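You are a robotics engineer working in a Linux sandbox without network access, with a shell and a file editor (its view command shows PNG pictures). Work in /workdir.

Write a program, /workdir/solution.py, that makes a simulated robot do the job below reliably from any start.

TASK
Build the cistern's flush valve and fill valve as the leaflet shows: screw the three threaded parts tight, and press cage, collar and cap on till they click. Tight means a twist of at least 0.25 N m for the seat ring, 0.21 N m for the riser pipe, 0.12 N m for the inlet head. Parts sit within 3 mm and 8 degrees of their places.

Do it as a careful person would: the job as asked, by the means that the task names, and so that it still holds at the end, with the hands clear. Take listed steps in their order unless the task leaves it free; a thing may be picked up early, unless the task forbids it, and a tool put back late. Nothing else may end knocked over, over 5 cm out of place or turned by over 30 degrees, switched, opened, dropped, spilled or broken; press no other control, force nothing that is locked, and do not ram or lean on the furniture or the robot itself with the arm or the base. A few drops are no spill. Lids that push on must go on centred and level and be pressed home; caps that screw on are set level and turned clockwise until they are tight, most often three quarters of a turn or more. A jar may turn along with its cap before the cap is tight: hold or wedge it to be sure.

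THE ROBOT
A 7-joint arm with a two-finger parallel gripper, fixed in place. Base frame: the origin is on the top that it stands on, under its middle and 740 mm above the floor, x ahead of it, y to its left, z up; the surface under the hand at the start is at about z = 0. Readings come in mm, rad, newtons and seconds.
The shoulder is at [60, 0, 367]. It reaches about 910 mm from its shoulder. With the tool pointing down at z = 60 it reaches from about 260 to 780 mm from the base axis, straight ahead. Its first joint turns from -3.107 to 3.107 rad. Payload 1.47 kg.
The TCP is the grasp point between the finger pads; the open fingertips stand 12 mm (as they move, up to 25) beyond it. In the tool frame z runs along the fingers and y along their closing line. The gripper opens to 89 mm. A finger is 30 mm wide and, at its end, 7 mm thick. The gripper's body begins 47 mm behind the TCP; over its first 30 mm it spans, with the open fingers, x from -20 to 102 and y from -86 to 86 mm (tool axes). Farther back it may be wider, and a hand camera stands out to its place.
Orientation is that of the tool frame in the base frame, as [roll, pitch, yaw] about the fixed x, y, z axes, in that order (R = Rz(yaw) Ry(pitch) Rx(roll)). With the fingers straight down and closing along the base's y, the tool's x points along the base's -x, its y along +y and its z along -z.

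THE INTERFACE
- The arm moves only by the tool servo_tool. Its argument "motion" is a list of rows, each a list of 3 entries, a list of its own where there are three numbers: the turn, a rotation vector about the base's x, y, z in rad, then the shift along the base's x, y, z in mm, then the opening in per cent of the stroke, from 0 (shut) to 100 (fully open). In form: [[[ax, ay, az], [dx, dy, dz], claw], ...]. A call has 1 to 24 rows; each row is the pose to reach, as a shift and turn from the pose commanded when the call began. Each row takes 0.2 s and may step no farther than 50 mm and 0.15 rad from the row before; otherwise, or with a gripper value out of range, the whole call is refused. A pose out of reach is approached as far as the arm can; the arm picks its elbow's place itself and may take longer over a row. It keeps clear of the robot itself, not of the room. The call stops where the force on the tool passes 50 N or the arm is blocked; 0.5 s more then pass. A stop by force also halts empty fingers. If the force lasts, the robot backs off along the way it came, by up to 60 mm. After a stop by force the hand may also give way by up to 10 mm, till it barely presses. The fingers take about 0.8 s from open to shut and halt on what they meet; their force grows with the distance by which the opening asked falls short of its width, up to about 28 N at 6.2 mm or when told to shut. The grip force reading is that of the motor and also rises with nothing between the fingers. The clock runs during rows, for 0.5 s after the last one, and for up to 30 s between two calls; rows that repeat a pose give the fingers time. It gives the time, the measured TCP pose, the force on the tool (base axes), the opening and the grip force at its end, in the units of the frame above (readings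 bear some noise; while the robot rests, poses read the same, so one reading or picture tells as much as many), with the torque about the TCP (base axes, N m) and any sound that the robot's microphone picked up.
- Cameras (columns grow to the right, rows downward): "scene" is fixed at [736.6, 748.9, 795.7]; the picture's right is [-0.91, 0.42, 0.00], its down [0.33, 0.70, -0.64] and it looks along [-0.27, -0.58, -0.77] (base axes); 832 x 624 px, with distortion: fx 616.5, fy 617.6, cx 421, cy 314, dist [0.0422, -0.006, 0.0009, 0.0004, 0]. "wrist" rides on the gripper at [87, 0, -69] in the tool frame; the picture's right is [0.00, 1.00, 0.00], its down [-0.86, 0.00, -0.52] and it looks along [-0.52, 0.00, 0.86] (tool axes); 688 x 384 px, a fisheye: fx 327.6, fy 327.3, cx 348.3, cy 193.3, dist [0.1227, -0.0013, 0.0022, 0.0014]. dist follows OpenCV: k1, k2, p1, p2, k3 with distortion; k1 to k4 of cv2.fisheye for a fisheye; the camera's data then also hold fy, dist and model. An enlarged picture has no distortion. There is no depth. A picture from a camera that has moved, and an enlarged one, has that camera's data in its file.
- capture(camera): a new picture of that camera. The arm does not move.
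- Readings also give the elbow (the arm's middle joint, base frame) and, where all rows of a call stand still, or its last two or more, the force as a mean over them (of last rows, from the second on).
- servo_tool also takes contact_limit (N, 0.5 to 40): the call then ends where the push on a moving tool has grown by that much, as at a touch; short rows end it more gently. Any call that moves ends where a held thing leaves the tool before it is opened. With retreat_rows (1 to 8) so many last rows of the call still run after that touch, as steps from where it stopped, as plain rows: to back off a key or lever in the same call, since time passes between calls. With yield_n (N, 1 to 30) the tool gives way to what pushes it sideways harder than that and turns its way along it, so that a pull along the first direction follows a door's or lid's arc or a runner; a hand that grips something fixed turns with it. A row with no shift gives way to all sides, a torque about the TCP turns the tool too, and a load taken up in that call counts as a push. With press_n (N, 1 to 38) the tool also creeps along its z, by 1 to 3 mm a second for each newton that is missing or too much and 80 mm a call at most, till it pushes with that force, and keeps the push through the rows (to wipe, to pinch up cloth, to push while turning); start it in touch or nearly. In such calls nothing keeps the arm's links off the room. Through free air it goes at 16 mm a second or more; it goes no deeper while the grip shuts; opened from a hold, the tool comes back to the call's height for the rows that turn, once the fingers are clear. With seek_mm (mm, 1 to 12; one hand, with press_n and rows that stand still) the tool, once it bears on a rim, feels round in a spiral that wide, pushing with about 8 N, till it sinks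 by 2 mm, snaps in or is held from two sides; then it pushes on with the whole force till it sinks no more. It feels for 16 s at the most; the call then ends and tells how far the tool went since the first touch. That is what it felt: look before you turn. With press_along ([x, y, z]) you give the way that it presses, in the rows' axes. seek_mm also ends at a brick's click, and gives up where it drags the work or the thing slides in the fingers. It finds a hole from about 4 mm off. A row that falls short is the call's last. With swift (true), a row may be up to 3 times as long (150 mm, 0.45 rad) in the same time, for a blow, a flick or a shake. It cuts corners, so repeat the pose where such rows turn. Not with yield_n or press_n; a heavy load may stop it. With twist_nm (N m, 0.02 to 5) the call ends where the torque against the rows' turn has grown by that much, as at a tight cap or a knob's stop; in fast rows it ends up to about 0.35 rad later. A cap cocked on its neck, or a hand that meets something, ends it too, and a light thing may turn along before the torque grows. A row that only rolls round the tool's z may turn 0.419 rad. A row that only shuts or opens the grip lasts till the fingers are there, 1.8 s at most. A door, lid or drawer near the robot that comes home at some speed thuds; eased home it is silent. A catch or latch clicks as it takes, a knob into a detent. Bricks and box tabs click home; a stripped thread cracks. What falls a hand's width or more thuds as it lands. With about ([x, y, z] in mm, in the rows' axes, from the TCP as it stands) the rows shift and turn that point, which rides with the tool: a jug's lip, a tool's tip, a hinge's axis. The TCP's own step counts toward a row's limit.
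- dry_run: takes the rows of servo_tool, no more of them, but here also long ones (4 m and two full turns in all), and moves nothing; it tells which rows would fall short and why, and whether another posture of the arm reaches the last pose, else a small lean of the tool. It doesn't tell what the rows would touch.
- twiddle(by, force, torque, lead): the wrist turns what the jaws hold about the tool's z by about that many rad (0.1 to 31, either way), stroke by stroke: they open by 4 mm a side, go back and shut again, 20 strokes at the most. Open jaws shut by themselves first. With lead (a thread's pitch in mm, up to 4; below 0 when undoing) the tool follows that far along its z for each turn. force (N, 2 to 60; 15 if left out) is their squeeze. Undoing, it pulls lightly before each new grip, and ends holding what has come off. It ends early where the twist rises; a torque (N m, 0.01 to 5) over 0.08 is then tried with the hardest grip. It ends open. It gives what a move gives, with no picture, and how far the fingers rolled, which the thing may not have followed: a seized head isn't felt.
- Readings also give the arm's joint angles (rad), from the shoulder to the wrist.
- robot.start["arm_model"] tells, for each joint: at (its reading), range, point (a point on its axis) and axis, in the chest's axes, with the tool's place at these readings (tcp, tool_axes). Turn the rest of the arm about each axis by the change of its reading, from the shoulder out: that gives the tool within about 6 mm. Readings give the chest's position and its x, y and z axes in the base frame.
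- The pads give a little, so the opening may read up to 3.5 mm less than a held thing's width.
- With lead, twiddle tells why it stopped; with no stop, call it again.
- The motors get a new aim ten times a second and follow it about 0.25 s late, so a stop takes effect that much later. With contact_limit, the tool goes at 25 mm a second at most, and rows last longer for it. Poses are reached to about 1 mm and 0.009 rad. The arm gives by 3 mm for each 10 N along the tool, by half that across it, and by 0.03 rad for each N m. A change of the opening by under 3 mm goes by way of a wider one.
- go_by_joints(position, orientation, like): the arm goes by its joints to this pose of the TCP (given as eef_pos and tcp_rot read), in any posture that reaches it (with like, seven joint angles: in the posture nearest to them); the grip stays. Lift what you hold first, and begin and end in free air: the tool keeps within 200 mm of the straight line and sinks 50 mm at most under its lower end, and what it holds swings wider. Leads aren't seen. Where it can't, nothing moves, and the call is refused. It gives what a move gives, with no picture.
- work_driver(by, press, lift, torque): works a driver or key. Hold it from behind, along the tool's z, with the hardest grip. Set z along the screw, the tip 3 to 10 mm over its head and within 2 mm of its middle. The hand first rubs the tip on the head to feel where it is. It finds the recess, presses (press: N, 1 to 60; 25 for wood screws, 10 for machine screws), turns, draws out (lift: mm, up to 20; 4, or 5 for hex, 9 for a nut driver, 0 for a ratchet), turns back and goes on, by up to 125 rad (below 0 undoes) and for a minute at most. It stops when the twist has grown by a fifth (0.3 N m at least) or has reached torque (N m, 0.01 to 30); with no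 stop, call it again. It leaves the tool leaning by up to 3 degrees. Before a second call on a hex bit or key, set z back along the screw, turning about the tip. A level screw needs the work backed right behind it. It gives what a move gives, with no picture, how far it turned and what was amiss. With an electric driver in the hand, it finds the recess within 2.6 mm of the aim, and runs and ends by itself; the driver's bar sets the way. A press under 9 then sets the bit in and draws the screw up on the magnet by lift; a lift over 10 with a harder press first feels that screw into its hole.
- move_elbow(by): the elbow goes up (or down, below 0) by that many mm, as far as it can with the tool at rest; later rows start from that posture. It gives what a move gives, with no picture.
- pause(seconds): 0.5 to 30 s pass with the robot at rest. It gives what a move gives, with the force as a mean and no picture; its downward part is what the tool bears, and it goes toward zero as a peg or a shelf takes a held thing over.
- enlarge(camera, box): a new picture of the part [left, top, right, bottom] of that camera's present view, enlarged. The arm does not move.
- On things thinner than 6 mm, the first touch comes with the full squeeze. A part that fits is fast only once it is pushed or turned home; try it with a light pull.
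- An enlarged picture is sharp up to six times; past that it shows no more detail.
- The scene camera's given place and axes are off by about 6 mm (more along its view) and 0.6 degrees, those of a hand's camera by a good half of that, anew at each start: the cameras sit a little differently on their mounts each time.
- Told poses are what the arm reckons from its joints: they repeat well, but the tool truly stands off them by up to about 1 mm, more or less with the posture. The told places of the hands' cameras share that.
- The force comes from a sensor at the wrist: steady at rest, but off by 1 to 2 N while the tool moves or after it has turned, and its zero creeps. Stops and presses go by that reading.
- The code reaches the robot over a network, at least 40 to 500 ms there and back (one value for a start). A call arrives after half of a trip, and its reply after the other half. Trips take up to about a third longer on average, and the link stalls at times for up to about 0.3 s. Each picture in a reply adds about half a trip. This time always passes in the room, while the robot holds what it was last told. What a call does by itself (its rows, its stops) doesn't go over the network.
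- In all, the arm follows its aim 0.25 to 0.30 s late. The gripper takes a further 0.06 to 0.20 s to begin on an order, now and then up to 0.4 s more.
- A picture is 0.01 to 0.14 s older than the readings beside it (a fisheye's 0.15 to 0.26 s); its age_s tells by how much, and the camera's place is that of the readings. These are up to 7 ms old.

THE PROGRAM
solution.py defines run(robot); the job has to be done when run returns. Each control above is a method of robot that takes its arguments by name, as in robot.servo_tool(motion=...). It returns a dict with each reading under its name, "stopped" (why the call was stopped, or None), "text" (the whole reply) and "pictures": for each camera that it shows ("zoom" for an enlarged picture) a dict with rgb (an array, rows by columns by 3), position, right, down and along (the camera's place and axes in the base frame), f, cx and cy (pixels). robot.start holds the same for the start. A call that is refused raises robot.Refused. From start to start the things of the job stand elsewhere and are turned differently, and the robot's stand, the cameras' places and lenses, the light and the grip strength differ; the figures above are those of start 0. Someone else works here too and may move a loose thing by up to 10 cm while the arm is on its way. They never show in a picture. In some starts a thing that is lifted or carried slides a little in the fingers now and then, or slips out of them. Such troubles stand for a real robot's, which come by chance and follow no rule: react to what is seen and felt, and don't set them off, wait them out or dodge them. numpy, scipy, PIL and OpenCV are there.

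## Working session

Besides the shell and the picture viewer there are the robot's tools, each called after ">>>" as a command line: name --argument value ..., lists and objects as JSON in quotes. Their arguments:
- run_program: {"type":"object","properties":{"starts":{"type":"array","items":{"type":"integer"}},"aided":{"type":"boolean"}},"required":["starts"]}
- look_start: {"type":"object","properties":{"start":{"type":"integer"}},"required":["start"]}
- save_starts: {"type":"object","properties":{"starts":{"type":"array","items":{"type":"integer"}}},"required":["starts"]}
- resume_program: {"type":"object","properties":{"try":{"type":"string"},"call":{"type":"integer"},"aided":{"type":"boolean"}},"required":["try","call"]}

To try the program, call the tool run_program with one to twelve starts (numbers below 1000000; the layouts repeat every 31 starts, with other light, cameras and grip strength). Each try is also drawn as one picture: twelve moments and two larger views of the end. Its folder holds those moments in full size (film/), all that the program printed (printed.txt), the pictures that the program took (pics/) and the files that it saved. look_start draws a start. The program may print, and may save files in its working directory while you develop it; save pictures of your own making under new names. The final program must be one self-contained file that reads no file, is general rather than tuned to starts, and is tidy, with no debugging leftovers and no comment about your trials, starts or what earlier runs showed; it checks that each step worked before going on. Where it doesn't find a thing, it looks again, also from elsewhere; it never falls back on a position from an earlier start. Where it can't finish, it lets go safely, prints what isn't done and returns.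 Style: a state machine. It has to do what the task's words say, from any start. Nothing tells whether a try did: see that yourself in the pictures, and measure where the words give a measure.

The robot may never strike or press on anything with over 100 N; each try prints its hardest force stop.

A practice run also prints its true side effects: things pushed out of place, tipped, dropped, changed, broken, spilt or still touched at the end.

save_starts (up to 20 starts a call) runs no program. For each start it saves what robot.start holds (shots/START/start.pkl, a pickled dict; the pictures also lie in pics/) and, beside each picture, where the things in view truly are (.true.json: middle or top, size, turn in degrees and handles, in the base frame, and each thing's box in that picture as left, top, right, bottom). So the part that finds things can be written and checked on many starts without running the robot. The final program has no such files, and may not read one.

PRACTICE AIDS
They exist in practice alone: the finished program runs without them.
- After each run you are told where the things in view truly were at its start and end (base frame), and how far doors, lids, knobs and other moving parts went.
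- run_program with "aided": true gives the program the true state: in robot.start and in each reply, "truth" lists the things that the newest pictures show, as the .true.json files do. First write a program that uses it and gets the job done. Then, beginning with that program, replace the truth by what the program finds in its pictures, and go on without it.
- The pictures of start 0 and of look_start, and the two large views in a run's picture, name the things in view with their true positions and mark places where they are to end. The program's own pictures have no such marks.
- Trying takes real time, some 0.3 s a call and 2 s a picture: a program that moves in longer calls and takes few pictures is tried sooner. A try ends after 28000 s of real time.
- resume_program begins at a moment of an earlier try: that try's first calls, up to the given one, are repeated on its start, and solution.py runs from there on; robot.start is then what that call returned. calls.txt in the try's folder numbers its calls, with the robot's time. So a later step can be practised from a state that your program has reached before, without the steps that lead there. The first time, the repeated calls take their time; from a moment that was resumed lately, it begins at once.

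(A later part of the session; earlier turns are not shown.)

```bash
cd /workdir; cat src/80_job.py
```

```text
# ---------------------------------------------------------------------------------------- the job

class State(Enum):
    FIND_BASE = auto()
    SURVEY = auto()
    DECIDE = auto()
    SEARCH = auto()
    MAKE_ROOM = auto()
    PICK = auto()
    SET_DOWN = auto()
    MOUNT = auto()
    SCREW = auto()
    TAKE_OFF = auto()
    PRESS = auto()
    CHECK = auto()
    RECOVER = auto()
    GIVE_UP = auto()
    FINISH = auto()
    END = auto()


MOST_VISITS = 40
MOST_SETBACKS = 12
MOST_FETCHES = 5
PRESS_STEPS = (0, 4, 8, 14)
WIGGLES = (1.2, 1.8, 2.4)


class Job:
    """The state machine: each state is the method of the same name, and returns the next state."""

    def __init__(self, robot):
        self.robot, self.arm = robot, Arm(robot)
        self.bench = Bench(self.arm)
        self.lookout = Lookout(self.bench)
        self.steps = list(STEPS)
        self.calibrated = self.surveyed = self.tight = False
        self.target = None
        self.visits, self.fetches = Counter(), Counter()
        self.failed_grips = []

    @property
    def step(self):
        return self.steps[0]

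    def run(self, state=State.DECIDE):
        while state is not State.END:
            self.visits[state] += 1
            note("=====", state.name, self.steps and self.step.part.name, self.target and self.target.name, job=self, state=state)
            try:
                if self.visits[state] > MOST_VISITS:
                    raise Setback("no headway is being made")
                state = getattr(self, state.name.lower())()
            except (Setback, self.robot.Refused) as trouble:
                print(f"Setback: {trouble}.")
                state = self.after_setback(state)
        for step in self.steps:
            print(f"Not done: the {step.part.name}.")
        if not self.steps:
            print("Both valves are built.")

    def after_setback(self, state):
        if self.visits[State.GIVE_UP]:
            return State.FINISH if state is State.GIVE_UP else State.END
        return State.RECOVER if self.visits[State.RECOVER] < MOST_SETBACKS else State.GIVE_UP

    # Getting to know the table

    def find_base(self):
        self.bench.base = None
        if not (self.lookout.spot_base("scene") or self.lookout.spot_base("wrist")):
            swing = 0.5 * (-1) ** self.visits[State.FIND_BASE] * (self.visits[State.FIND_BASE] // 2 % 3)
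            self.bench.travel(Pose.from_polar([380, swing, 430, 1.5, 0, 0]))
            raise Setback("the base was not seen")
        self.lookout.calibrate_from_high()
        self.calibrated = True
        return State.DECIDE

    def survey(self):
        self.lookout.search(PARTS)
        self.lookout.calibrate_from_near()
        self.surveyed = True
        return State.DECIDE

    def search(self):
        if not self.lookout.search([self.target]):
            if self.visits[State.RECOVER] > 3:
                print(f"The {self.target.name} is nowhere to be seen.")
                return State.GIVE_UP
            raise Setback(f"the {self.target.name} was not found")
        return State.DECIDE

    def decide(self):
        held = self.arm.held
        if not self.surveyed:
            return State.SURVEY if self.calibrated else State.FIND_BASE
        if not self.steps:
            return State.FINISH
        if held:
            ready = held.shape is self.step.part and held.lean > np.pi - UPRIGHT and self.arm.opening < self.step.width + 4
            return State.MOUNT if ready else State.SET_DOWN
        if self.step.part in self.bench.mounted:
            return State.CHECK
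        self.target = self.lost_part() or self.awkward_part() or self.step.part
        self.fetches[self.target] += 1
        return State.PICK if self.target in self.bench.loose else State.SEARCH

    def lost_part(self):
        bench = self.bench
        return next((shape for shape in bench.missing if shape in bench.last_seen and self.fetches[shape] < MOST_FETCHES), None)

    def awkward_part(self):
        """A part that should first be stood elsewhere, while the valves are still low; or None."""
        bench = self.bench
        grips = {shape: best_grip(thing, bench.obstacles([thing])) for shape, thing in bench.loose.items()
                 if self.fetches[shape] < MOST_FETCHES and bench.is_awkward(thing)}
        return min(grips, key=lambda shape: grips[shape].cost if grips[shape] else np.inf, default=None)

    # Taking and putting down

    def plan_grip(self, earlier=None):
        """The best grip on the target that the arm can reach, or None."""
        def bias(grip):
            return 25 * sum(map(grip.resembles, self.failed_grips)) - 8 * bool(earlier and grip.resembles(earlier))

        thing = self.bench.loose[self.target]
        for _ in range(20):
            grip = best_grip(thing, self.bench.obstacles([thing]), bias)
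            note("grip", grip and (grip.pose.polar(), np.arcsin(grip.pose.rotation[2, 0]), grip.pose.to_tool(thing).middle[0], grip.slants_in, grip.gap([o for o in self.bench.obstacles([thing]) if o.highest > thing.lowest + 3]), grip.opening, grip.cost))
            if not grip or self.arm.forearm_twist > 1.9 or self.arm.can_reach(self.bench.route_to(grip.hover) + [grip.pose]):
                return grip
            self.failed_grips += [grip] * 8
        return None

    def pick(self):
        """Looks at the target from over it till the plan holds, then takes it."""
        bench, grip = self.bench, self.plan_grip()
        if grip:
            zones = [zone for zone in bench.zones() if hand_clearances([grip.hover], grip.opening, [zone])[0] < 0]
            if zones:
                self.arm.set_claw(grip.opening)
                bench.travel(grip.above(max(zone.highest for zone in zones) + 12))
                self.lookout.refresh(grip.thing.middle)
                grip = self.plan_grip(grip)
        for _ in range(5):
            if not grip:
                return State.MAKE_ROOM
            self.arm.set_claw(grip.opening)
            bench.travel(grip.hover)
            self.lookout.inspect(self.target)
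            earlier, grip = grip, self.plan_grip(grip)
            if grip and grip.resembles(earlier) and np.linalg.norm(grip.pose.position - earlier.pose.position) < 12:
                self.take(grip)
                return State.DECIDE
        raise Setback(f"the {self.target.name} does not keep its place")

    def take(self, grip):
        arm, shape = self.arm, grip.thing.shape
        self.failed_grips.append(grip)
        arm.move(grip.above(grip.thing.highest + 9), 10)
        if arm.feel([(grip.pose, 4)], 4) and np.linalg.norm(arm.pose.position - grip.pose.position) > 2.5:
            arm.move(grip.hover, 10)
            raise Setback(f"the fingers met something on their way to the {shape.name}")
        arm.open_to(0)
        note("gripped", arm.opening, grip.width, arm.reply["grasp_force"], arm.reply["ft_force"], arm.pose.position - grip.pose.position)
        if not grip.width - 7 < arm.opening < max(2 * shape.radius, grip.width) + 3:
            arm.open_to(grip.opening)
            arm.move(grip.hover, 10)
            raise Setback(f"the fingers did not shut on the {shape.name}")
        self.failed_grips.pop()
        arm.held, arm.held_width = between_fingers(arm.pose, self.bench.loose.pop(shape)), arm.opening
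        arm.move(grip.lifted, 10)

    def make_room(self):
        """The target cannot be taken: looks at it again, and then moves a neighbour away."""
        bench = self.bench
        self.arm.set_claw(STROKE)
        bench.travel(bench.outlook(bench.loose[self.target].middle, 200, aside=50))
        self.lookout.inspect(self.target)
        if self.plan_grip():
            return State.PICK
        blocked = bench.loose[self.target]
        for thing in sorted(bench.loose.values(), key=lambda t: blocked.distance(t.middle) - t.highest / 3):
            if thing is not blocked and blocked.distance(thing.middle) < 150 and best_grip(thing, bench.obstacles([thing])):
                self.target = thing.shape
                return State.PICK
        raise Setback(f"the hand cannot get at the {self.target.name}")

    def set_down(self):
        """Puts the held part on a free place, upright if the hand can turn that far."""
        arm, bench = self.arm, self.bench
        self.lookout.measure_held()
        pose = best_resting_pose(arm.held, arm.opening, bench.free_spots(), bench.obstacles() + bench.to_come(),
                                 arm.aim.position)
        if not pose:
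            raise Setback(f"there is no place for the {arm.held.shape.name}")
        bench.travel(pose.shifted(35 * UP))
        planned = pose.to_world(arm.held)
        self.lookout.measure_held()
        pose = pose.turned(turn_between(pose.to_world(arm.held).axis, planned.axis), planned.middle)
        pose = pose.shifted(-min(pose.to_world(arm.held).lowest, lowest_of_hand(pose, arm.opening) - 1) * UP)
        arm.move(pose.shifted(20 * UP), 10)
        arm.feel([(pose.shifted(4 * UP), 3), (pose.shifted(-0.8 * UP), 1)], 3)
        thing = arm.pose.to_world(arm.held)
        note("set down", thing.middle, thing.axis, thing.lowest, arm.reply["ft_force"])
        grip = max((Grip(thing, arm.aim, arm.opening, arm.opening + 16, slants_in=way) for way in (False, True)),
                   key=lambda option: min(option.gap(bench.obstacles() + [thing]), 4))
        bench.loose[thing.shape] = thing.settled()
        arm.open_to(grip.opening)
        arm.move(grip.hover, 10)
        return State.DECIDE

    # Putting a part on its valve

    def on_valve(self, step, z):
        return at_height(self.bench.mounted[step.stub].middle, z)

    def roll_gaps(self, step, pose_at, width):
        """For each roll, the hand's gap to all but the valve at which it works; pose_at gives a pose for a yaw."""
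        bench, azimuth = self.bench, bearing(self.on_valve(step, 0) - SHOULDER)
        poses = [pose_at(azimuth + roll).shifted(z * UP) for roll in ROLLS for z in (0, 30, 60, 100)]
        return hand_clearances(poses, width, bench.obstacles([bench.base, *bench.valve(step.stub)])).reshape(-1, 4).min(1)

    def roomy_yaw(self, step, pose_at, width, wish):
        """A yaw for work at a valve, near the wished roll where there is room."""
        merits = np.minimum(self.roll_gaps(step, pose_at, width), 25) - roll_cost(ROLLS) - 4 * np.abs(ROLLS - wish)
        return bearing(self.on_valve(step, 0) - SHOULDER) + ROLLS[merits.argmax()]

    def carrying(self, foot, yaw):
        """The pose that holds the part upright with its foot at this point."""
        held, rotation = self.arm.held, facing(yaw)
        rotation = turn_between(rotation @ held.axis, UP) @ rotation
        return Pose(foot - rotation @ held.foot, rotation)

    def mount(self):
        """Lines the held part up with its guide, both seen in the same look, and lowers it by touch."""
        arm, bench, step = self.arm, self.bench, self.step
        attempt = self.visits[State.MOUNT] - 1
        top = bench.top_of(step.stub)
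        wish = 1.5 if step.twist else (arm.roll, -1.2, 1.2)[attempt % 3]
        yaw = self.roomy_yaw(step, partial(self.carrying, self.on_valve(step, step.rest)), step.width + 12, wish)
        bench.travel(self.carrying(self.on_valve(step, top + 20) - 20 * heading(yaw), yaw))
        if not self.lookout.measure_held() and attempt < 2 or arm.held.lean < np.pi - UPRIGHT or attempt % 4 == 3:
            return State.SET_DOWN
        mouth = self.lookout.measure_guide(bench.mounted[step.guide])
        over = self.carrying(at_height(mouth, top + 5), yaw)
        arm.move(over.shifted(8 * UP), 12)
        arm.move(over, 4)
        if not self.lower(mouth, yaw, top + 5):
            arm.move(over.shifted(8 * UP), 8)
            raise Setback(f"the {step.part.name} did not go on")
        self.tight = False
        if step.twist:
            return State.SCREW
        bench.mounted[step.part] = bench.home_of(step)
        arm.open_to(step.width + 12)
        self.clear_valve(step)
        return State.CHECK

    def lower(self, mouth, yaw, start):
        """Lowers the part as far as it and the hand can go, and wiggles it where it catches; tells whether it went
        on. A guide that is loose is drawn to the valve's axis on the way."""
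        arm, step = self.arm, self.step
        end = self.on_valve(step, 0) if step.guide in (SEAL, TUBE) else mouth
        rest = step.rest + (THREAD_LENGTH if step.twist else 0.0)
        heights = np.arange(rest - (1.2 if step.twist else 0.5), start, 0.5)
        gaps = hand_clearances([self.carrying(at_height(end, z), yaw) for z in heights], arm.opening,
                               [self.bench.base, *self.bench.valve(step.stub)])
        lowest = heights[np.argmax(gaps > (2 if step.part is FLUSH_FLOAT else 0))]
        feet = [at_height(point, max(z, lowest))
                for point, z in ((mouth, mouth[2] - 0.67 * step.sink), (end, mouth[2] - 0.9 * step.sink), (end, lowest))]
        for radius in (*WIGGLES, None):
            ahead = [foot for foot in feet[:-1] if foot[2] < arm.held_foot[2]] + feet[-1:]
            arm.feel([(self.carrying(foot, yaw), np.clip((start - lowest) / 35, 1.2, 3)) for foot in ahead], 3.5)
            note("lowered", arm.held_foot - at_height(mouth, step.rest), lowest - step.rest, bool(arm.reply["stopped"]), arm.reply["ft_force"], dict(arm.heard))
            z = arm.held_foot[2]
            if z < mouth[2] - step.sink or not arm.reply["stopped"] and arm.reply["ft_force"][2] < 2:
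                return True
            if radius:
                middle = at_height(ahead[0], z - 1.5)
                arm.follow([self.carrying(middle + radius * heading(angle), yaw + 0.1 * np.sin(2 * angle))
                            for angle in np.linspace(0, 2 * np.pi, 13)] + [self.carrying(middle, yaw)], contact_limit=5)
        return False

    def clear_valve(self, step):
        """Draws the open hand straight up, off the valve."""
        arm = self.arm
        arm.rise(max(self.bench.top_of(step.stub) + 28 - lowest_of_hand(arm.aim, arm.opening), 0), 12)

    # Screwing

    def round_part(self, yaw):
        """The pose with the fingers round the threaded part, where it is now."""
        step = self.step
        return Pose(self.on_valve(step, self.bench.mounted[step.part].foot[2] + step.grasp + tip_depth(step.width)),
                    facing(yaw))

    def stroke_ends(self):
        """The least and the greatest roll between which the hand can turn freely."""
        gaps = self.roll_gaps(self.step, self.round_part, self.step.width + 10)
        free = np.flatnonzero((gaps > 10) & (np.abs(ROLLS) < 1.9))
        longest = max(np.split(free, np.flatnonzero(np.diff(free) > 1) + 1), key=len)
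        note("sector", gaps.round(), longest)
        if len(longest) < 3:
            raise Setback(f"there is no room to turn the {self.step.part.name}")
        return ROLLS[longest[[0, -1]]]

    def regrip(self, roll):
        """Takes a new hold on the threaded part, at this roll."""
        arm, step = self.arm, self.step
        azimuth = bearing(self.on_valve(step, 0) - SHOULDER)
        arm.open_to(step.width + 9)
        pose = self.round_part(azimuth + arm.roll)
        if np.linalg.norm(pose.position - arm.aim.position) > 16:
            pose = self.round_part(azimuth + roll)
            self.bench.travel(pose.shifted((step.part.height - step.grasp + 15) * UP))
            arm.feel([(pose, 4)], 4)
        else:
            if np.linalg.norm(pose.position - arm.aim.position) > 0.5 or np.linalg.norm(pose.turn_to(arm.aim)) > 0.008:
                arm.move(pose, 4)
            arm.spin(arm.roll - roll, 0.4)
        arm.open_to(0)

    def advance_thread(self, angle):
        """Notes how far down the thread a turn has taken the part."""
        step, mounted = self.step, self.bench.mounted
        z = np.clip(mounted[step.part].foot[2] - angle * THREAD_LEAD, step.rest, step.rest + THREAD_LENGTH)
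        mounted[step.part] = Thing.standing(step.part, self.on_valve(step, 0), z)

    def start_thread(self):
        """The first turn, in the grip that brought the part, goes round the part's own axis."""
        arm, step = self.arm, self.step
        foot = arm.aim.to_world(arm.held).foot
        self.bench.mounted[step.part] = Thing.standing(step.part, foot, step.rest + THREAD_LENGTH)
        arm.held = None
        angles = np.arange(0.14, max(arm.roll - self.stroke_ends()[0], 0.3), 0.14)
        arm.follow([arm.aim.turned(turn(-angle * UP), foot).shifted(-angle * THREAD_LEAD * UP) for angle in angles],
                   twist_nm=RUNNING_TWIST)
        note("first stroke", short(arm))
        self.advance_thread(angles[-1])

    def screw(self):
        """Turns the part stroke by stroke till the twist rises, and then tight."""
        arm, step = self.arm, self.step
        if arm.held:
            self.start_thread()
        least, most = self.stroke_ends()
        turned = 0.0
        while not self.tight and turned < 1.3 * THREAD_LENGTH / THREAD_LEAD:
            self.regrip(most)
            sink = min((most - least) * THREAD_LEAD, self.bench.mounted[step.part].foot[2] - step.rest)
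            resists = arm.spin(most - least, 0.3, sink, twist_nm=RUNNING_TWIST)
            note("stroke", most - arm.roll, short(arm))
            turned += max(most - arm.roll, 1.0)
            self.advance_thread(most - arm.roll)
            if resists:
                self.regrip(min(most, max(arm.roll, least + 1.3)))
                self.tight = arm.spin(min(0.9, arm.roll - least), 0.05, twist_nm=1.1 * step.twist)
                note("tighten", self.tight, short(arm))
                self.snug_up()
        arm.open_to(step.width + 12)
        self.clear_valve(step)
        return State.CHECK

    def snug_up(self):
        """The hand springs back after a stop, so a few small forward turns come last."""
        for _ in range(6):
            self.arm.spin(0.06, 0.04)
            note("snug", self.arm.reply["wrist_torque"])
            if self.arm.reply["wrist_torque"][2] > FIRM_TWIST:
                break

    def take_off(self):
        """Takes a part off again that has jammed, so that it can be set on anew."""
        arm, step, bench = self.arm, self.step, self.bench
        least, most = self.stroke_ends()
        if step.twist:
            angle = (step.rest + THREAD_LENGTH + 1.5 - bench.mounted[step.part].foot[2]) / THREAD_LEAD
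            for _ in range(int(max(angle, 0) / (most - least)) + 1):
                self.regrip(least)
                arm.spin(least - most, 0.3, (least - most) * THREAD_LEAD)
                self.advance_thread(least - most)
        self.regrip(np.clip(0, least, most))
        held = between_fingers(arm.pose, bench.mounted[step.part])
        clear = arm.aim.shifted((bench.top_of(step.stub) + 10 - bench.mounted[step.part].lowest) * UP)
        if arm.opening < step.width - 7 or arm.feel([(clear, 3)], 12):
            arm.open_to(step.width + 12)
            self.clear_valve(step)
            raise Setback(f"the {step.part.name} does not come off")
        arm.held, arm.held_width = held, arm.opening
        del bench.mounted[step.part]
        return State.SET_DOWN

    # Pressing home and checking

    @property
    def click_steps(self):
        return [step for step in STEPS if step.click and step.part in self.bench.mounted]

    @property
    def all_clicked(self):
        return self.arm.heard["snap"] - self.arm.heard["pop"] >= len(self.click_steps)

    def press(self):
        """Presses on the newest part, each time harder, and on older ones if one was heard to pop off."""
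        extra = PRESS_STEPS[(self.visits[State.PRESS] - 1) % len(PRESS_STEPS)]
        self.press_on(self.step, extra)
        for step in self.click_steps:
            if step is not self.step and self.arm.heard["pop"] and not self.all_clicked:
                self.press_on(step, extra)
        return State.CHECK

    def press_on(self, step, extra):
        """Presses with both fingertips; the hand leans where the valve's top would meet its palm."""
        arm, bench = self.arm, self.bench
        thing, depth, force = bench.mounted[step.part], tip_depth(step.straddle), max(step.click, 3) + extra
        top = bench.top_of(step.stub)
        leaning = top - thing.highest > PALM_DEPTH + depth - 6

        def touching(yaw):
            rotation = facing(yaw, -0.6 * leaning)
            return Pose(self.on_valve(step, step.rest + step.part.height) - rotation @ [15 * leaning, 0, depth], rotation)

        pose = touching(self.roomy_yaw(step, touching, step.straddle, arm.roll))
        proud = thing.highest - step.rest - step.part.height
        arm.set_claw(step.straddle)
        bench.travel(pose.shifted((top - thing.highest + proud + 15) * UP))
        arm.feel([(pose.shifted((proud + 4) * UP), 4), (pose.shifted(-(1.5 + 0.35 * force) * UP), 0.8)], force)
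        note("pressed", step.part.name, force, arm.pose.position - pose.position, short(arm), dict(arm.heard))
        self.clear_valve(step)

    def look_at_newest(self):
        """The newest part as it sits on its valve, seen from up to three sides; None if it is not there."""
        arm, bench, step = self.arm, self.bench, self.step
        best, over = None, self.on_valve(step, bench.top_of(step.stub) + 52)
        for wish in (None, -1.2, 1.2):
            if wish is not None or np.linalg.norm(arm.aim.position - over) > 12:
                arm.set_claw(step.width + 12)
                bench.travel(bench.outlook(over, over[2], (wish or 0) + np.radians([-30, 0, 30])))
            seen = self.lookout.measure_mounted(bench.mounted[step.part])
            if seen and self.is_home(seen):
                return seen
            if seen and (not best or seen.quality > best.quality):
                best = seen
            if best and best.quality > 0.75:
                break
        return best

    def is_home(self, seen, slack=0.0):
        off = seen.middle - self.on_valve(self.step, self.step.rest + seen.shape.height / 2)
        return np.hypot(off[0], off[1]) < 2.5 and -2.5 < off[2] < 2.0 + slack and seen.lean < 0.1

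    def check(self):
        """Goes on to the next step only if the part is seen in its place, and is tight or has clicked."""
        bench, step = self.bench, self.step
        seen = self.look_at_newest()
        if not seen:
            bench.last_seen[step.part] = bench.mounted.pop(step.part).middle
            self.lookout.identify("wrist", Thing(step.part, self.on_valve(step, bench.top_of(step.stub)), UP, GOOD_FIT))
            raise Setback(f"the {step.part.name} is not on its valve")
        fast = self.tight if step.twist else self.all_clicked or not step.click
        if self.is_home(seen, 1.0 * bool(step.click)) and fast:
            bench.mounted[step.part] = bench.home_of(step)
            print(f"The {step.part.name} is in place.")
            self.steps.pop(0)
            self.visits.clear()
            return State.DECIDE
        bench.mounted[step.part] = seen
        if step.twist:
            sound = self.is_home(seen) or not self.tight and self.is_home(seen, THREAD_LENGTH) and self.visits[State.SCREW] % 2
            return State.SCREW if sound else State.TAKE_OFF
        return State.PRESS if self.visits[State.PRESS] < len(PRESS_STEPS) * (1 + self.visits[State.TAKE_OFF]) else State.TAKE_OFF

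    # Setbacks and the end

    def recover(self):
        """Lets things come to rest and frees the hand; a part that was lost over its valve is looked for there."""
        arm, bench = self.arm, self.bench
        arm.act("pause", seconds=6.0 if arm.lost else 1.5)
        arm.check_hold()
        lost, arm.lost = arm.lost, None
        if lost:
            bench.last_seen[lost.shape] = lost.middle
            if lost.shape is self.step.part and level_distance(lost.middle, self.on_valve(self.step, 0)) < 35:
                bench.mounted[lost.shape], self.tight = bench.home_of(self.step), False
        if not arm.held and arm.claw == 0:
            arm.open_to(arm.opening + 12)
        arm.feel([(arm.aim.shifted(20 * UP), 5)], 10)
        return State.DECIDE

    def give_up(self):
        if self.arm.held:
            self.set_down()
        return State.FINISH

    def finish(self):
        if self.calibrated:
            self.lookout.stand_back()
        return State.END


def run(robot):
    Job(robot).run()
```

```bash
cd /workdir; cat src/30_arm.py src/40_room.py src/50_eyes.py src/60_steps.py
```

```text
# ---------------------------------------------------------------------------------------- moving

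SHOULDER = np.array([60.0, 0.0, 367.0])
STROKE = 88.8
PALM_DEPTH = 47.0


class Setback(Exception):
    """An action did not work out; the job goes on after a fresh look."""


@dataclass(eq=False)
class Pose:
    position: np.ndarray
    rotation: np.ndarray

    def shifted(self, shift):
        return Pose(self.position + shift, self.rotation)

    def turned(self, rotation, pivot):
        return Pose(pivot + rotation @ (self.position - pivot), rotation @ self.rotation)

    def towards(self, other, share):
        return Pose(self.position + share * (other.position - self.position),
                    turn(share * self.turn_to(other)) @ self.rotation)

    def turn_to(self, other):
        return Rotation.from_matrix(other.rotation @ self.rotation.T).as_rotvec()

    def to_world(self, thing):
        return thing.moved(self.position, self.rotation)

    def to_tool(self, thing):
        return thing.moved(-self.position @ self.rotation, self.rotation.T)

    @cached_property
    def wrist(self):
        """About where the forearm ends."""
        along = self.rotation[:, 2]
        above = self.position - 247 * along
        return above + 76 * unit(np.cross(np.cross(UP, above - SHOULDER), along))

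    @property
    def in_reach(self):
        return level_distance(self.wrist, SHOULDER) > 120 and np.linalg.norm(self.wrist - SHOULDER) < 638

    def polar(self):
        """Distance and bearing from the shoulder, height, roll from that bearing, and two leans."""
        swing = Rotation.from_matrix(turn_between(-UP, self.rotation[:, 2]))
        azimuth = bearing(self.position - SHOULDER)
        roll = wrap(bearing(swing.inv().apply(self.rotation[:, 0])) - azimuth)
        leans = (turn(-azimuth * UP) @ swing.as_rotvec())[:2]
        return np.array([level_distance(self.position, SHOULDER), azimuth, self.position[2], roll, *leans])

    @staticmethod
    def from_polar(values):
        distance, azimuth, z, roll, *leans = values
        return Pose(at_height(SHOULDER + distance * heading(azimuth), z),
                    turn(azimuth * UP) @ turn([*leans, 0.0]) @ facing(roll))


def facing(yaw, pitch=0.0):
    """Fingers down with the camera on the side of yaw, then pitched about their closing line."""
    return np.column_stack([heading(yaw), heading(yaw - np.pi / 2), -UP]) @ turn([0.0, pitch, 0.0])


def tip_depth(width):
    """How far the fingertips stand beyond the TCP; they swing on links 55 mm long."""
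    return np.sqrt(55.0 ** 2 - (width / 2 - 9.0) ** 2) - 30.0


def straight(start, goal, step=40.0, turn_step=0.13):
    count = max(np.linalg.norm(goal.position - start.position) / step,
                np.linalg.norm(start.turn_to(goal)) / turn_step)
    return [start.towards(goal, share) for share in np.linspace(0, 1, int(count) + 2)[1:]]


class Arm:
    """Moves the tool, and keeps track of the commanded pose, from which all rows are counted."""

    def __init__(self, robot):
        self.robot, self.reply = robot, robot.start
        self.aim, self.aim_readings = self.pose, 1
        self.claw = min(100.0, 100 * self.opening / STROKE)
        self.held = self.lost = None
        self.held_width = 0.0
        self.heard = Counter()
        self.at_rest = True

    @property
    def pose(self):
        return Pose(np.array(self.reply["eef_pos"], float),
                    Rotation.from_euler("xyz", self.reply["tcp_rot"]).as_matrix())

    @property
    def opening(self):
        return float(self.reply["opening"])

    @property
    def held_foot(self):
        return self.pose.to_world(self.held).foot

    @property
    def roll(self):
        return self.aim.polar()[3]

    @property
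    def forearm_twist(self):
        return abs(self.reply["joint angles"][4])

    def ask(self, control, **arguments):
        """Calls the robot, and counts the parts that are heard to snap home or to pop off again."""
        reply = getattr(self.robot, control)(**arguments)
        self.heard.update({sound: str(reply.get("heard")).count(sound) for sound in ("snap", "pop")})
        return reply

    def act(self, control, **arguments):
        """Calls a control that gives readings; returns why it ended early, or an empty text."""
        self.reply = self.ask(control, **arguments)
        self.at_rest = control == "pause"
        return self.reply["stopped"] or ("the arm fell short" if "out of reach" in self.reply["text"] else "")

    def rest(self):
        if not self.at_rest:
            self.act("pause", seconds=0.5)
            self.check_hold()

    def check_hold(self):
        left = "left the tool" in str(self.reply["stopped"])
        if self.held and left:
            self.act("pause", seconds=1.0)
        if self.held and self.opening < max(self.held_width - 20, 4):
            self.lost, self.held = self.pose.to_world(self.held), None
            raise Setback(f"the {self.lost.shape.name} slipped out of the fingers")

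    def forget_aim(self):
        self.aim, self.aim_readings = self.pose, 0

    def rows(self, poses):
        return [[self.aim.turn_to(p).tolist(), (p.position - self.aim.position).tolist(), self.claw] for p in poses]

    def can_reach(self, poses):
        some = poses[::-(len(poses) // 24 + 1)][::-1]
        return "fall short" not in self.ask("dry_run", motion=self.rows(some))["text"]

    def follow(self, poses, **options):
        """Runs through the poses; returns why it stopped early, or an empty text."""
        for first in range(0, len(poses), 24):
            batch = poses[first:first + 24]
            stopped = self.act("servo_tool", motion=self.rows(batch), **options)
            self.update_aim([self.aim] + batch, stopped)
            self.check_hold()
            if stopped:
                return stopped
        return ""

    def update_aim(self, path, stopped):
        now = self.pose
        if "on the row's line" in stopped:
            line = path[:1] + [pose for a, b in zip(path, path[1:]) for pose in straight(a, b, 0.25)]
            self.aim = min(line, key=lambda pose: np.linalg.norm(pose.position - now.position))
        elif stopped or np.linalg.norm(now.position - path[-1].position) > 16:
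            self.forget_aim()
        elif np.linalg.norm(self.reply["ft_force"]) < 1.5 and np.linalg.norm(now.position - path[0].position) > 8:
            self.aim_readings += 1
            self.aim = path[-1].towards(now, 1 / min(self.aim_readings, 6))
        else:
            self.aim = path[-1]

    def glide(self, poses):
        stopped = self.follow(poses)
        if stopped:
            raise Setback(f"a free move ended early ({stopped})")

    def move(self, goal, step=30.0):
        self.glide(straight(self.aim, goal, step))

    def rise(self, by, step=20.0):
        self.move(self.aim.shifted(by * UP), step)

    def feel(self, legs, limit):
        """Moves along legs (goal, length of a row) till something is touched; tells whether it was."""
        poses = [self.aim]
        for goal, step in legs:
            poses += straight(poses[-1], goal, step)
        return bool(self.follow(poses[1:], contact_limit=limit))

    def spin(self, angle, step, sink=0.0, **options):
        """Rolls clockwise round the tool's axis; tells whether the twist ended it."""
        goal = self.aim.shifted(-sink * UP)
        poses = [Pose(self.aim.towards(goal, share).position, self.aim.rotation @ turn(share * angle * UP))
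                 for share in np.linspace(0, 1, int(abs(angle) / step) + 2)[1:]]
        return "torque" in self.follow(poses, **options)

    def set_claw(self, width):
        """Sets the opening that the fingers take during the next move."""
        self.held = None
        self.claw = float(np.clip(100 * width / STROKE, 0, 100))

    def open_to(self, width):
        self.set_claw(width)
        self.follow([self.aim])

    def raise_elbow(self):
        self.act("move_elbow", by=200)
        self.forget_aim()
        self.check_hold()

    def straighten(self):
        """Changes to the posture in which the whole arm stands in one upright plane."""
        _, azimuth, _, roll, *_ = self.aim.polar().tolist()
        self.act("go_by_joints", position=self.aim.position.tolist(), like=[azimuth, -0.3, 0, 2.3, 0, 1.2, -roll],
                 orientation=Rotation.from_matrix(self.aim.rotation).as_euler("xyz").tolist())
        self.forget_aim()
        self.check_hold()

    def fingers(self):
        pose, half = self.pose, self.opening / 2
        return [Block(pose.position + pose.rotation @ [0, side * (half + y), tip_depth(self.opening) - z],
                      pose.rotation, size)
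                for side in (-1, 1) for y, z, size in ((3.5, 25, (16, 4.2, 26)), (10, 45, (16, 9, 34)))]


# ---------------------------------------------------------------------------------------- keeping clear

ROBOT_BODY = [Block(np.array([1.0, 42.0, 85.0]), np.eye(3), (138, 174, 17)),
              Block(np.array([60.0, 0.0, 220.0]), np.eye(3), (55, 55, 220)),
              Block(np.array([-103.0, 168.0, 500.0]), np.eye(3), (30, 30, 500))]
ROLLS = np.radians(np.arange(-135, 136, 15))


def roll_cost(roll):
    """Wide rolls bring the last joint near its end, and tempt the wrist to flip."""
    return 2 * np.abs(roll) + 20 * np.maximum(np.abs(roll) - 1.6, 0)


@cache
def hand_balls(width):
    """Balls (x, y, z, radius) that cover the hand, in the tool's axes."""
    half, tip = width / 2, tip_depth(width)
    balls = [(0, 0, -68, 21), (0, 0, -180, 46), (0, 0, -240, 50), (0, 0, -290, 50), (-47, 0, -102, 22),
             (-47, 0, -127, 22), (93, 0, -79, 24), (70, 0, -96, 13), (50, 0, -110, 13)]
    for side in (-1, 1):
        balls += [(x, side * (half + y), tip - 0.5, 0.5) for x in (-14.6, 14.6) for y in (0.5, 6.5)]
        balls += [(x, side * (half + 3.5), tip - z, 3.5) for x in (-11.5, -6, 0, 6, 11.5) for z in (3.5, 10)]
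        balls += [(x, side * (half + 7), tip - z, 7) for x in (-9, 0, 9) for z in (18, 28, 40)]
        balls += [(0, side * (half + y), tip - z, 13) for y, z in ((13, 44), (24, 60), (35, 76))]
        balls += [(0, side * 32, -68, 21), (0, side * 24, -95, 31), (0, side * 15, -130, 40)]
    return np.array(balls, float)


def hand_clearances(poses, width, obstacles, held=None):
    """For each pose, the least gap from hand, forearm and held part to the obstacles."""
    balls = hand_balls(width)
    if held:
        heights = np.linspace(3, held.shape.height - 3, int(held.shape.height / 15) + 2)[:, None]
        skin = held.revolve(held.shape.radius - 3, heights, np.arange(10) * np.pi / 5)
        balls = np.vstack([balls, np.column_stack([skin, np.full(len(skin), 4.0)])])
    centres = np.zeros((len(poses), len(balls) + 7, 3))
    for row, pose in zip(centres, poses):
        bend = np.sqrt(max(325 ** 2 - np.sum((pose.wrist - SHOULDER) ** 2) / 4, 0.0))
        row[:-7] = balls[:, :3] @ pose.rotation.T + pose.position
        row[-7:] = np.linspace(pose.wrist, (pose.wrist + SHOULDER) / 2 + 0.5 * bend * UP, 7)
    gaps = np.full(len(poses), 60.0)
    for obstacle in obstacles:
        radii = np.append(balls[:, 3], np.full(7, -np.inf if obstacle in ROBOT_BODY else 52.0))
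        extent = obstacle.shape.size / 2 if isinstance(obstacle, Thing) else np.linalg.norm(obstacle.half)
        which, ball = np.nonzero(np.linalg.norm(centres - obstacle.middle, axis=2) - radii - extent < gaps[:, None])
        np.minimum.at(gaps, which, obstacle.distance(centres[which, ball]) - radii[ball])
    return gaps


def lowest_of_hand(pose, width):
    balls = hand_balls(width)
    return float((balls[:, :3] @ pose.rotation[2] - balls[:, 3]).min() + pose.position[2])


def sweep(start, goal):
    """Poses from one set of polar values to another, slow at both ends and never beyond reach."""
    change = goal - start
    length = np.linalg.norm([change[0], change[1] * max(start[0], goal[0]), change[2]])
    angle = abs(change[1] + change[3]) + np.hypot(*change[4:]) + abs(change[1]) * np.abs([start[4:], goal[4:]]).max()
    count = max(length / 44, angle / 0.14)
    steps = np.array([0.5, *np.ones(int(count)), 0.5] if count > 0.5 else [1.0])
    poses = []
    for share in np.cumsum(steps) / steps.sum():
        values = start + share * change
        while np.linalg.norm(Pose.from_polar(values).wrist - SHOULDER) > 640 and values[0] > 300:
            values[0] -= 2
        poses.append(Pose.from_polar(values))
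    return poses


def route(start, goal, width, obstacles, zones, held):
    """Up, across and down again, at the least height that clears the obstacles well and passes over the zones."""
    tight = min(10.0, hand_clearances([start, goal], width, obstacles, held).min() - 2)
    first, last = start.polar(), goal.polar()
    best = (-np.inf, None)
    for farthest, height in product((np.inf, 480), np.arange(max(first[2], last[2]), max(first[2], last[2], 440) + 1, 20)):
        corners = [first, first.copy(), last.copy(), last]
        for corner in corners[1:3]:
            corner[0] = min(corner[0] + np.clip(230 - corner[0], 0, 0.4 * (height - corner[2])), farthest)
            corner[2] = height
        up, across, down = (sweep(a, b) if np.abs(a - b).max() > 1e-6 else [] for a, b in zip(corners, corners[1:]))
        poses = up + across + down or [goal]
        gaps = hand_clearances(poses, width, obstacles, held)
        spare = min(gaps.min() - tight, gaps[len(up) + 1:len(up) + len(across) - 2].min(initial=99) - 28,
                    hand_clearances(across[1:-1], width, zones, held).min(initial=99) - 6)
        if spare > best[0] + 1 or spare >= 0:
            best = spare, poses
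        if spare >= 0:
            break
    return [pose for a, b in zip([start] + best[1], best[1]) for pose in straight(a, b, 47, 0.144)]


# ---------------------------------------------------------------------------------------- cameras

MOUNT_DOUBTS = {"scene": np.array([6, 6, 10, 0.01, 0.01, 0.01]), "wrist": np.array([3.5, 3.5, 4, 0.005, 0.005, 0.005])}


class Cameras:
    """Takes pictures, and knows how each camera truly sits and how it tints."""

    def __init__(self, arm):
        self.arm = arm
        self.mounts = {name: np.zeros(6) for name in MOUNT_DOUBTS}
        self.balances = {name: np.ones(3) for name in MOUNT_DOUBTS}
        self.latest = {}

    def view(self, camera, picture):
        return View(picture, self.mounts[camera], self.balances[camera])

    def wide(self, camera):
        self.arm.rest()
        picture = self.arm.ask("capture", camera=camera)["pictures"][camera]
        self.latest[camera] = picture, self.arm.pose
        return self.view(camera, picture)

    def present(self, camera):
        """The camera where it is now, with an old picture."""
        picture, then = self.latest[camera]
        view, now = self.view(camera, picture), self.arm.pose
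        if camera == "wrist":
            change = now.rotation @ then.rotation.T
            view.eye, view.axes = now.position + change @ (view.eye - then.position), view.axes @ change.T
        return view

    def close_up(self, camera, thing, margin):
        """An enlarged picture of the thing and of margin mm round it; None if it is out of view."""
        self.arm.rest()
        view = self.present(camera)
        if not view.shows(view.project(thing.middle)):
            return None
        hull = view.project(thing.revolve(thing.shape.radius, np.array([[0], [thing.shape.height]]), np.arange(12) / 1.9))
        middle = (hull.min(0) + hull.max(0)) / 2
        half = np.maximum(np.ptp(hull, axis=0) / 2 + margin * view.scale(thing.middle), view.extent[0] / 11)
        box = np.clip([middle - half, middle + half], 0, view.extent).astype(int)
        return self.view(camera, self.arm.ask("enlarge", camera=camera, box=box.ravel().tolist())["pictures"]["zoom"])

    def calibrate(self, camera, sightings, things, doubt):
        """Finds the camera's mount, and the level places of the things, from sightings
        (view, index of the thing, pixel of its middle, its distance). Returns the things."""
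        def placed(x):
            return [thing.moved(at_height(x[6 + 2 * i:] * doubt, 0)) for i, thing in enumerate(things)]

        def residuals(x):
            errors = []
            for view, index, pixel, distance in sightings:
                view.remount(x[:6] * MOUNT_DOUBTS[camera])
                point = placed(x)[index].middle
                errors += [*(view.project(point) - pixel) / view.scale(point) / (0.2 + distance / 2000),
                           (np.linalg.norm(point - view.eye) / distance - 1) / 0.01]
            return np.concatenate([x, errors / (1 + np.square(errors) / 9) ** 0.25])

        x = least_squares(residuals, np.zeros(6 + 2 * len(things))).x
        self.mounts[camera] = x[:6] * MOUNT_DOUBTS[camera]
        note("mount", camera, self.mounts[camera][:3], 1000 * self.mounts[camera][3:], [t.foot for t in placed(x)], np.abs(residuals(x)).max())
        return placed(x)


# ---------------------------------------------------------------------------------------- the leaflet

@dataclass(frozen=True)
class Step:
    part: Shape
    stub: Shape           # the stub of the valve to which the part belongs
    guide: Shape          # the part is lined up with the top of this one,
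    sink: float           # has surely gone on or in when its foot is this far below that top,
    rest: float           # and ends with its foot at this height
    grasp: float          # the fingertips go down to this height on the part,
    width: float          # where it has this diameter
    straddle: float       # the opening with which the fingertips can press on its top
    twist: float = 0.0    # for a threaded part, the twist that counts as tight
    click: float = 0.0    # for a part that clicks home, about the force that it takes


STEPS = [
    Step(GASKET, OUTLET, OUTLET, 10, 30, 1.3, 57, 45),
    Step(WASHER, INLET, INLET, 10, 30, 1.3, 30, 20),
    Step(SEAT, OUTLET, OUTLET, 5.5, 38, 3, 55.6, 38, twist=0.25),
    Step(RISER, INLET, INLET, 7, 38, 98, 20, 6, twist=0.21),
    Step(SEAL, OUTLET, SEAT, 1.3, 56, 2.6, 40, 8),
    Step(FILL_FLOAT, INLET, RISER, 30, 94, 18, 51, 28),
    Step(TUBE, OUTLET, SEAL, 7, 53, 114, 25, 10),
    Step(FILTER, INLET, RISER, 10, 152, 19.5, 17, 2),
    Step(FLUSH_FLOAT, OUTLET, TUBE, 30, 103, 13, 40, 29),
    Step(HEAD, INLET, RISER, 6, 158, 6, 38, 20, twist=0.12),
    Step(CAGE, OUTLET, TUBE, 141, 56, 78, 56, 44, click=4),
    Step(DIAPHRAGM, INLET, HEAD, 3.5, 186, 6.5, 12, 2),
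    Step(COLLAR, OUTLET, TUBE, 6, 193, 13, 40, 26, click=4),
    Step(CAP, INLET, HEAD, 5, 186, 4, 41, 14, click=18),
]
STEP_OF = {step.part: step for step in STEPS}
STUB_OFFSETS = {OUTLET: -55.0, INLET: 60.0}
THREAD_LENGTH = 6.0
THREAD_LEAD = 2.0 / (2 * np.pi)
RUNNING_TWIST = 0.13
FIRM_TWIST = 0.36
ELBOW_ROOM = 135.0
```

```bash
cd /workdir; cat src/65_grips.py src/70_bench.py
```

```text
# ---------------------------------------------------------------------------------------- taking hold

TALL = 65.0
LEAST_GAP = 2.5
PITCHES = (0, 0.2, -0.2, 0.35, -0.35, 0.5, -0.5, 0.65, -0.65, 0.8, 1.0)


@dataclass(eq=False)
class Grip:
    """A way to take a thing: the hand's pose, the thing's width there, and the opening before."""
    thing: Thing
    pose: Pose
    width: float
    opening: float
    cost: float = 0.0
    slants_in: bool = False     # the hand comes along its fingers, and not straight down,
    run_up: float = 0.0         # and from so much higher than usual

    @property
    def hover(self):
        return self.above(max(self.thing.highest + 25, 48) + self.run_up)

    @property
    def lifted(self):
        """The riser has to go straight up, off its peg."""
        return self.pose.shifted((35 + self.run_up) * (UP if self.thing.shape is RISER else self.way_out))

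    @property
    def way_out(self):
        return self.pose.rotation[:, 2] / self.pose.rotation[2, 2] if self.slants_in else UP

    def above(self, z):
        """The pose on the way in at which no part of the hand is lower than z."""
        return self.pose.shifted(max(z - lowest_of_hand(self.pose, self.opening), 0.0) * self.way_out)

    def gap(self, obstacles):
        way = [self.lifted, self.hover.shifted(50 * UP), self.hover, *straight(self.hover, self.pose, 12)]
        return hand_clearances(way, self.opening, obstacles).min()

    def resembles(self, other):
        return self.thing.shape is other.thing.shape and np.linalg.norm(self.pose.turn_to(other.pose)) < 0.1


def between_fingers(pose, thing):
    """Where the thing is, in the tool's axes, once the fingers have shut on it."""
    held = pose.to_tool(thing)
    end = -1 if thing.shape.reversible and held.axis[2] > 0 else 1
    kept = [0, 1, 0] if abs(held.axis[1]) > 0.6 else [1, 0, 1]
    return Thing(thing.shape, held.middle * [1, 0, 1], end * unit(held.axis * kept))


def fits_fingers(held, width):
    balls = hand_balls(width)
    return (held.distance(balls[:, :3]) - balls[:, 3]).min() > -0.5


def resting_poses(held, width, fall=0.0):
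    """The hand's poses, at yaw 0, in which the held part comes to stand or else to lie on the table at the origin.
    The fingers may reach so much lower than the part, and a little more if it is squat."""
    shape, upright = held.shape, np.arctan2(held.axis[0], -held.axis[2]) if abs(held.axis[1]) < 0.6 else 0.0
    standing = [[np.clip(0, upright - lean, upright + lean)] for lean in shape.safe_lean * np.array([0, 0.5, 1])]
    lying = [wrap(upright + side * (np.pi / 2 - slope)) for slope in shape.lying_slopes() for side in (-1, 1)]
    for pitches in (*standing, lying):
        poses = []
        for pitch in pitches:
            if -0.85 < pitch < 1.15:
                pose = Pose(np.zeros(3), facing(0.0, pitch))
                thing = pose.to_world(held)
                poses.append(pose.shifted(-at_height(thing.middle, thing.lowest)))
        poses = [pose for pose in poses if lowest_of_hand(pose, width) > -fall - 7 * shape.safe_lean]
        if poses:
            return poses
    return []


def standing_grips(thing, floor, pitches=PITCHES):
    """Grips all round a part that stands; a pitched hand takes it with the lower corners of its fingers."""
    step, azimuth = STEP_OF[thing.shape], bearing(thing.middle - SHOULDER)
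    for pitch, roll in product(pitches, ROLLS):
        rotation = facing(azimuth + roll, pitch)
        for x in [-np.sign(pitch) * min(8 + 8 * abs(pitch), 12)] if pitch else [0, -8, 8]:
            pose = Pose(thing.point(step.grasp) - rotation @ [x, 0, tip_depth(step.width)], rotation)
            pose = pose.shifted(max(floor + 1.2 - lowest_of_hand(pose, step.width), 0) * UP)
            cost = roll_cost(roll) + (40 + 30 * abs(pitch) + 8 * abs(roll) if pitch else 1.2 * abs(x))
            for room in (16, 9):
                yield Grip(thing, pose, step.width, step.width + room, cost - 0.7 * room)


def fallen_holds(thing):
    """Where the fingers can shut on a fallen part, as (roll, point, width): across a flank, or end to end."""
    shape, along = thing.shape, bearing(thing.axis) - bearing(thing.middle - SHOULDER)
    rolls = ROLLS[::2] if thing.lean > np.pi - UPRIGHT else wrap(along + np.array([0, np.pi]))
    for (r, z), (next_r, next_z) in shape.sides():
        if r == next_r and next_z - z > 3.5:
            heights = np.linspace(z, next_z, 4 + int((next_z - z) / 16))[1:-1]
            yield from ((roll, thing.point(height), 2 * r) for roll, height in product(rolls, heights))
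    if shape.height < TALL and abs(thing.axis[2]) < 0.7:
        yield from ((wrap(along + side * np.pi / 2), thing.middle, shape.height) for side in (-1, 1))


def fallen_grips(thing, floor):
    """Grips on a part that leans, lies or stands on its head; those that let it be stood up at once come cheaper."""
    azimuth, holds = bearing(thing.middle - SHOULDER), [hold for hold in fallen_holds(thing) if abs(hold[0]) < 2.4]
    for (roll, point, width), pitch in product(holds, (-0.65, -0.5, -0.25, 0, 0.3, 0.6, 0.8, 1.0)):
        rotation = facing(azimuth + roll, pitch)
        for x, depth in product((-11, -6, 0, 6, 11), (4, 8, 13)):
            pose = Pose(point - rotation @ [x, 0, tip_depth(width) - depth], rotation)
            held = between_fingers(pose, thing)
            rests = lowest_of_hand(pose, width) > floor + 1.2 and fits_fingers(held, width) and resting_poses(held, width)
            if rests:
                released = rests[0].to_world(held)
                outcome = 50 + 30 * released.lean if released.settled().lean < UPRIGHT else 200
                slant = max(abs(pitch), angle_between(rests[0].rotation[:, 2], -UP))
                spare = min(lowest_of_hand(rests[0], width), 4)
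                cost = outcome + roll_cost(roll) + 20 * slant + 0.6 * abs(x) - depth - 4 * spare
                yield Grip(thing, pose, width, width + 16, cost)


def is_handy(thing, obstacles):
    """Whether a part can be taken from straight above, with room to spare."""
    return thing.lean < UPRIGHT and any(grip.pose.in_reach and grip.gap(obstacles) > 7
                                        for grip in standing_grips(thing, 0.0, [0]))


def best_grip(thing, obstacles, bias=lambda grip: 0.0):
    """The easiest grip for which the hand has room, or None."""
    floor = max(z for z in (0.0, PEG_BLOCK_Z, FLOOR_Z) if z < max(thing.lowest, 0) + 3)
    obstacles = [o for o in obstacles if o.highest > thing.lowest + 3]
    grips = [grip for grip in (standing_grips if thing.lean < UPRIGHT else fallen_grips)(thing, floor)
             if grip.pose.in_reach and grip.lifted.in_reach]
    best, least = None, np.inf
    for cost, grip in sorted(((grip.cost + bias(grip), grip) for grip in grips), key=lambda entry: entry[0]):
        if cost >= least:
            break
        if hand_clearances([grip.pose], grip.opening, obstacles)[0] < LEAST_GAP:
            continue
        strain = 0.5 * max(np.linalg.norm(grip.pose.wrist - SHOULDER) - 625, 0)
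        pitch = grip.pose.rotation[2, 0]
        for slants_in, run_up in ((pitch < 0, 0), (pitch > 0, 0), (True, 50)) if pitch else ((False, 0),):
            option = replace(grip, slants_in=slants_in, run_up=run_up)
            gap = option.gap(obstacles)
            total = cost + strain + run_up / 10 + max(18 - gap, 0) + 2 * max(7 - gap, 0)
            if gap > LEAST_GAP and total < least and option.gap([thing]) > 0.5:
                best, least = replace(option, cost=total), total
    return best


def best_resting_pose(held, width, spots, obstacles, near):
    """Where to put the held part down, so that it has room and can be taken well afterwards; or None."""
    room = np.full(len(spots), 45.0)
    for obstacle in obstacles:
        berth = 0 if max(obstacle.highest, held.shape.height) < TALL else 55
        room = np.minimum(room, obstacle.distance(spots + 8 * UP) - held.shape.radius - berth)
    costs = 0.05 * np.linalg.norm(spots - at_height(near, 0), axis=1) - 2 * room
    options = []
    for index, rest, roll in product(np.argsort(costs)[:60], resting_poses(held, width, 3.0), ROLLS[3:-3:2]):
        yaw = bearing(spots[index] - SHOULDER) + roll
        pose = rest.turned(turn(yaw * UP), np.zeros(3)).shifted(spots[index])
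        if pose.in_reach and pose.shifted(100 * UP).in_reach:
            options.append((costs[index] + 8 * abs(roll) + 20 * angle_between(pose.rotation[:, 2], -UP), pose))
    gaps = hand_clearances([pose for _, pose in options], width + 16, obstacles, held)
    ranked = sorted(((cost - 2 * min(gap, 30), pose) for (cost, pose), gap in zip(options, gaps) if gap > 6),
                    key=lambda entry: entry[0])
    for _, pose in ranked[:60:4]:
        thing = pose.to_world(held).settled()
        grip = thing.lean > UPRIGHT and best_grip(thing, obstacles)
        if is_handy(thing, obstacles) or grip and grip.cost < 165:
            return pose
    return ranked[0][1] if ranked else None


# ---------------------------------------------------------------------------------------- what is where

MEDDLING = 100.0
ANY_TALL_PART = Block(np.array([0.0, 0.0, 75.0]), np.eye(3), (1200, 1200, 75))


class Bench:
    """Remembers the places of the things, and takes the hand safely among them."""

    def __init__(self, arm):
        self.arm = arm
        self.loose, self.mounted, self.last_seen = {}, {}, {}
        self.base = self.table = self.wall = None
        self.leaflet, self.peg_block = [], []

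    @property
    def missing(self):
        held = self.arm.held and self.arm.held.shape
        return [s for s in PARTS if s not in self.loose and s not in self.mounted and s is not held]

    @property
    def stubs(self):
        return [self.mounted[shape] for shape in STUB_OFFSETS]

    def valve(self, stub):
        """The stub and the parts on it."""
        return [t for s, t in self.mounted.items() if s is stub or s in STEP_OF and STEP_OF[s].stub is stub]

    def top_of(self, stub):
        return max(thing.highest for thing in self.valve(stub))

    def obstacles(self, but=()):
        known = [*self.loose.values(), *self.mounted.values(), *ROBOT_BODY, *self.leaflet, *self.peg_block,
                 self.base, self.wall]
        return [obstacle for obstacle in known if obstacle and obstacle not in but]

    def home_of(self, step):
        return Thing.standing(step.part, self.mounted[step.stub].middle, step.rest)

    def to_come(self, before=None):
        """The parts that are yet to be mounted, before a given one or at all, as they will then sit."""
        return [self.home_of(STEP_OF[s]) for s in PARTS[:before and PARTS.index(before)] if s not in self.mounted]

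    def is_awkward(self, thing):
        """Whether a part is in the way of the work, or cannot be taken from above when its turn has come."""
        if thing.shape is not RISER and thing.highest > TALL and any(
                level_distance(thing.middle, stub.middle) < ELBOW_ROOM for stub in self.stubs):
            return True
        gone = [self.loose.get(shape) for shape in PARTS[:PARTS.index(thing.shape) + 1]]
        return not is_handy(thing, self.obstacles(gone) + self.to_come(thing.shape))

    def zones(self):
        """The room that loose things would take up if someone had moved them."""
        zones = [Block(at_height(t.middle, t.highest / 2), np.eye(3), (MEDDLING + 30, MEDDLING + 30, t.highest / 2))
                 for t in self.loose.values()]
        return zones + [ANY_TALL_PART] * any(shape.height > TALL for shape in self.missing)

    def place_base(self, stubs):
        """The base is fixed in the middle of the table, which stands against a wall."""
        self.mounted.update({stub.shape: stub for stub in stubs})
        along = unit(at_height(stubs[1].middle - stubs[0].middle, 0))
        middle = at_height(stubs[0].middle - STUB_OFFSETS[OUTLET] * along, FLOOR_Z / 2)
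        axes = turn(bearing(along) * UP)
        self.base = Block(middle, axes, (115, 53, FLOOR_Z / 2))
        self.table = Block(middle + 35 * axes[:, 1], axes, (700, 425, 500))
        self.wall = Block(middle + 955 * axes[:, 1], axes, (1500, 500, 1500))

    def floors_near(self, thing):
        """The heights of the surfaces on which a part near this place may rest."""
        if thing.shape is RISER and thing.lean < UPRIGHT:
            return [PEG_BLOCK_Z, 0.0]
        blocks = [block.highest for block in (self.base, *self.peg_block[:1]) if block.distance(thing.middle) < 45]
        valves = [self.top_of(stub.shape) for stub in self.stubs if level_distance(stub.middle, thing.middle) < 25]
        return [0.0] + blocks + valves

    def free_spots(self):
        """Places in easy reach, well away from the valves and from the table's edges."""
        return np.array([spot for spot in at_height(SHOULDER, 0) + level_grid(620, 20)
                         if 280 < level_distance(spot, SHOULDER) < 620 and self.table.distance(spot) < -140
                         and min(level_distance(spot, stub.middle) for stub in self.stubs) > ELBOW_ROOM + 15])

    def route_to(self, goal):
        arm = self.arm
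        width = max(arm.opening, arm.claw * STROKE / 100)
        return route(arm.aim, goal, width, self.obstacles(), self.zones(), arm.held)

    def travel(self, goal):
        """Goes to a pose; first mends the arm's posture where it has become twisted."""
        arm = self.arm
        if 0.6 < arm.forearm_twist < 1.9:
            arm.raise_elbow()
        way = self.route_to(goal)
        if arm.forearm_twist > 1.9 or len(way) > 5 and not arm.can_reach(way):
            distance, azimuth, z, roll, *_ = arm.aim.polar()
            note("straighten", arm.reply["joint angles"], arm.aim.polar(), goal.polar())
            arm.follow(self.route_to(Pose.from_polar([np.clip(distance, 300, 520), azimuth, max(z, 390), roll, 0, 0])))
            if arm.aim.position[2] > 330:
                arm.straighten()
            way = self.route_to(goal)
        arm.glide(way)

    def outlook(self, point, height, rolls=ROLLS, aside=0.0):
        """A free pose, at this height or over it, with the point under the hand or so far from the camera's side."""
        azimuth, obstacles = bearing(point - SHOULDER), self.obstacles()
        poses, costs = [], []
        for lift, roll in product((0, 60, 120), rolls):
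            wish = at_height(point + aside * heading(azimuth + roll), height + lift)
            values = Pose(wish, facing(azimuth + roll)).polar()
            values[0], values[3] = np.clip(values[0], 220, 610), np.clip(values[3], ROLLS[0], ROLLS[-1])
            poses.append(Pose.from_polar(values))
            off = np.abs((poses[-1].position - wish) @ poses[-1].rotation)
            costs.append(2 * off[0] + 0.7 * off[1] + lift + 15 * abs(values[3] - self.arm.roll))
        return poses[np.argmin(costs - 20 * np.minimum(hand_clearances(poses, STROKE, obstacles), 30))]
```

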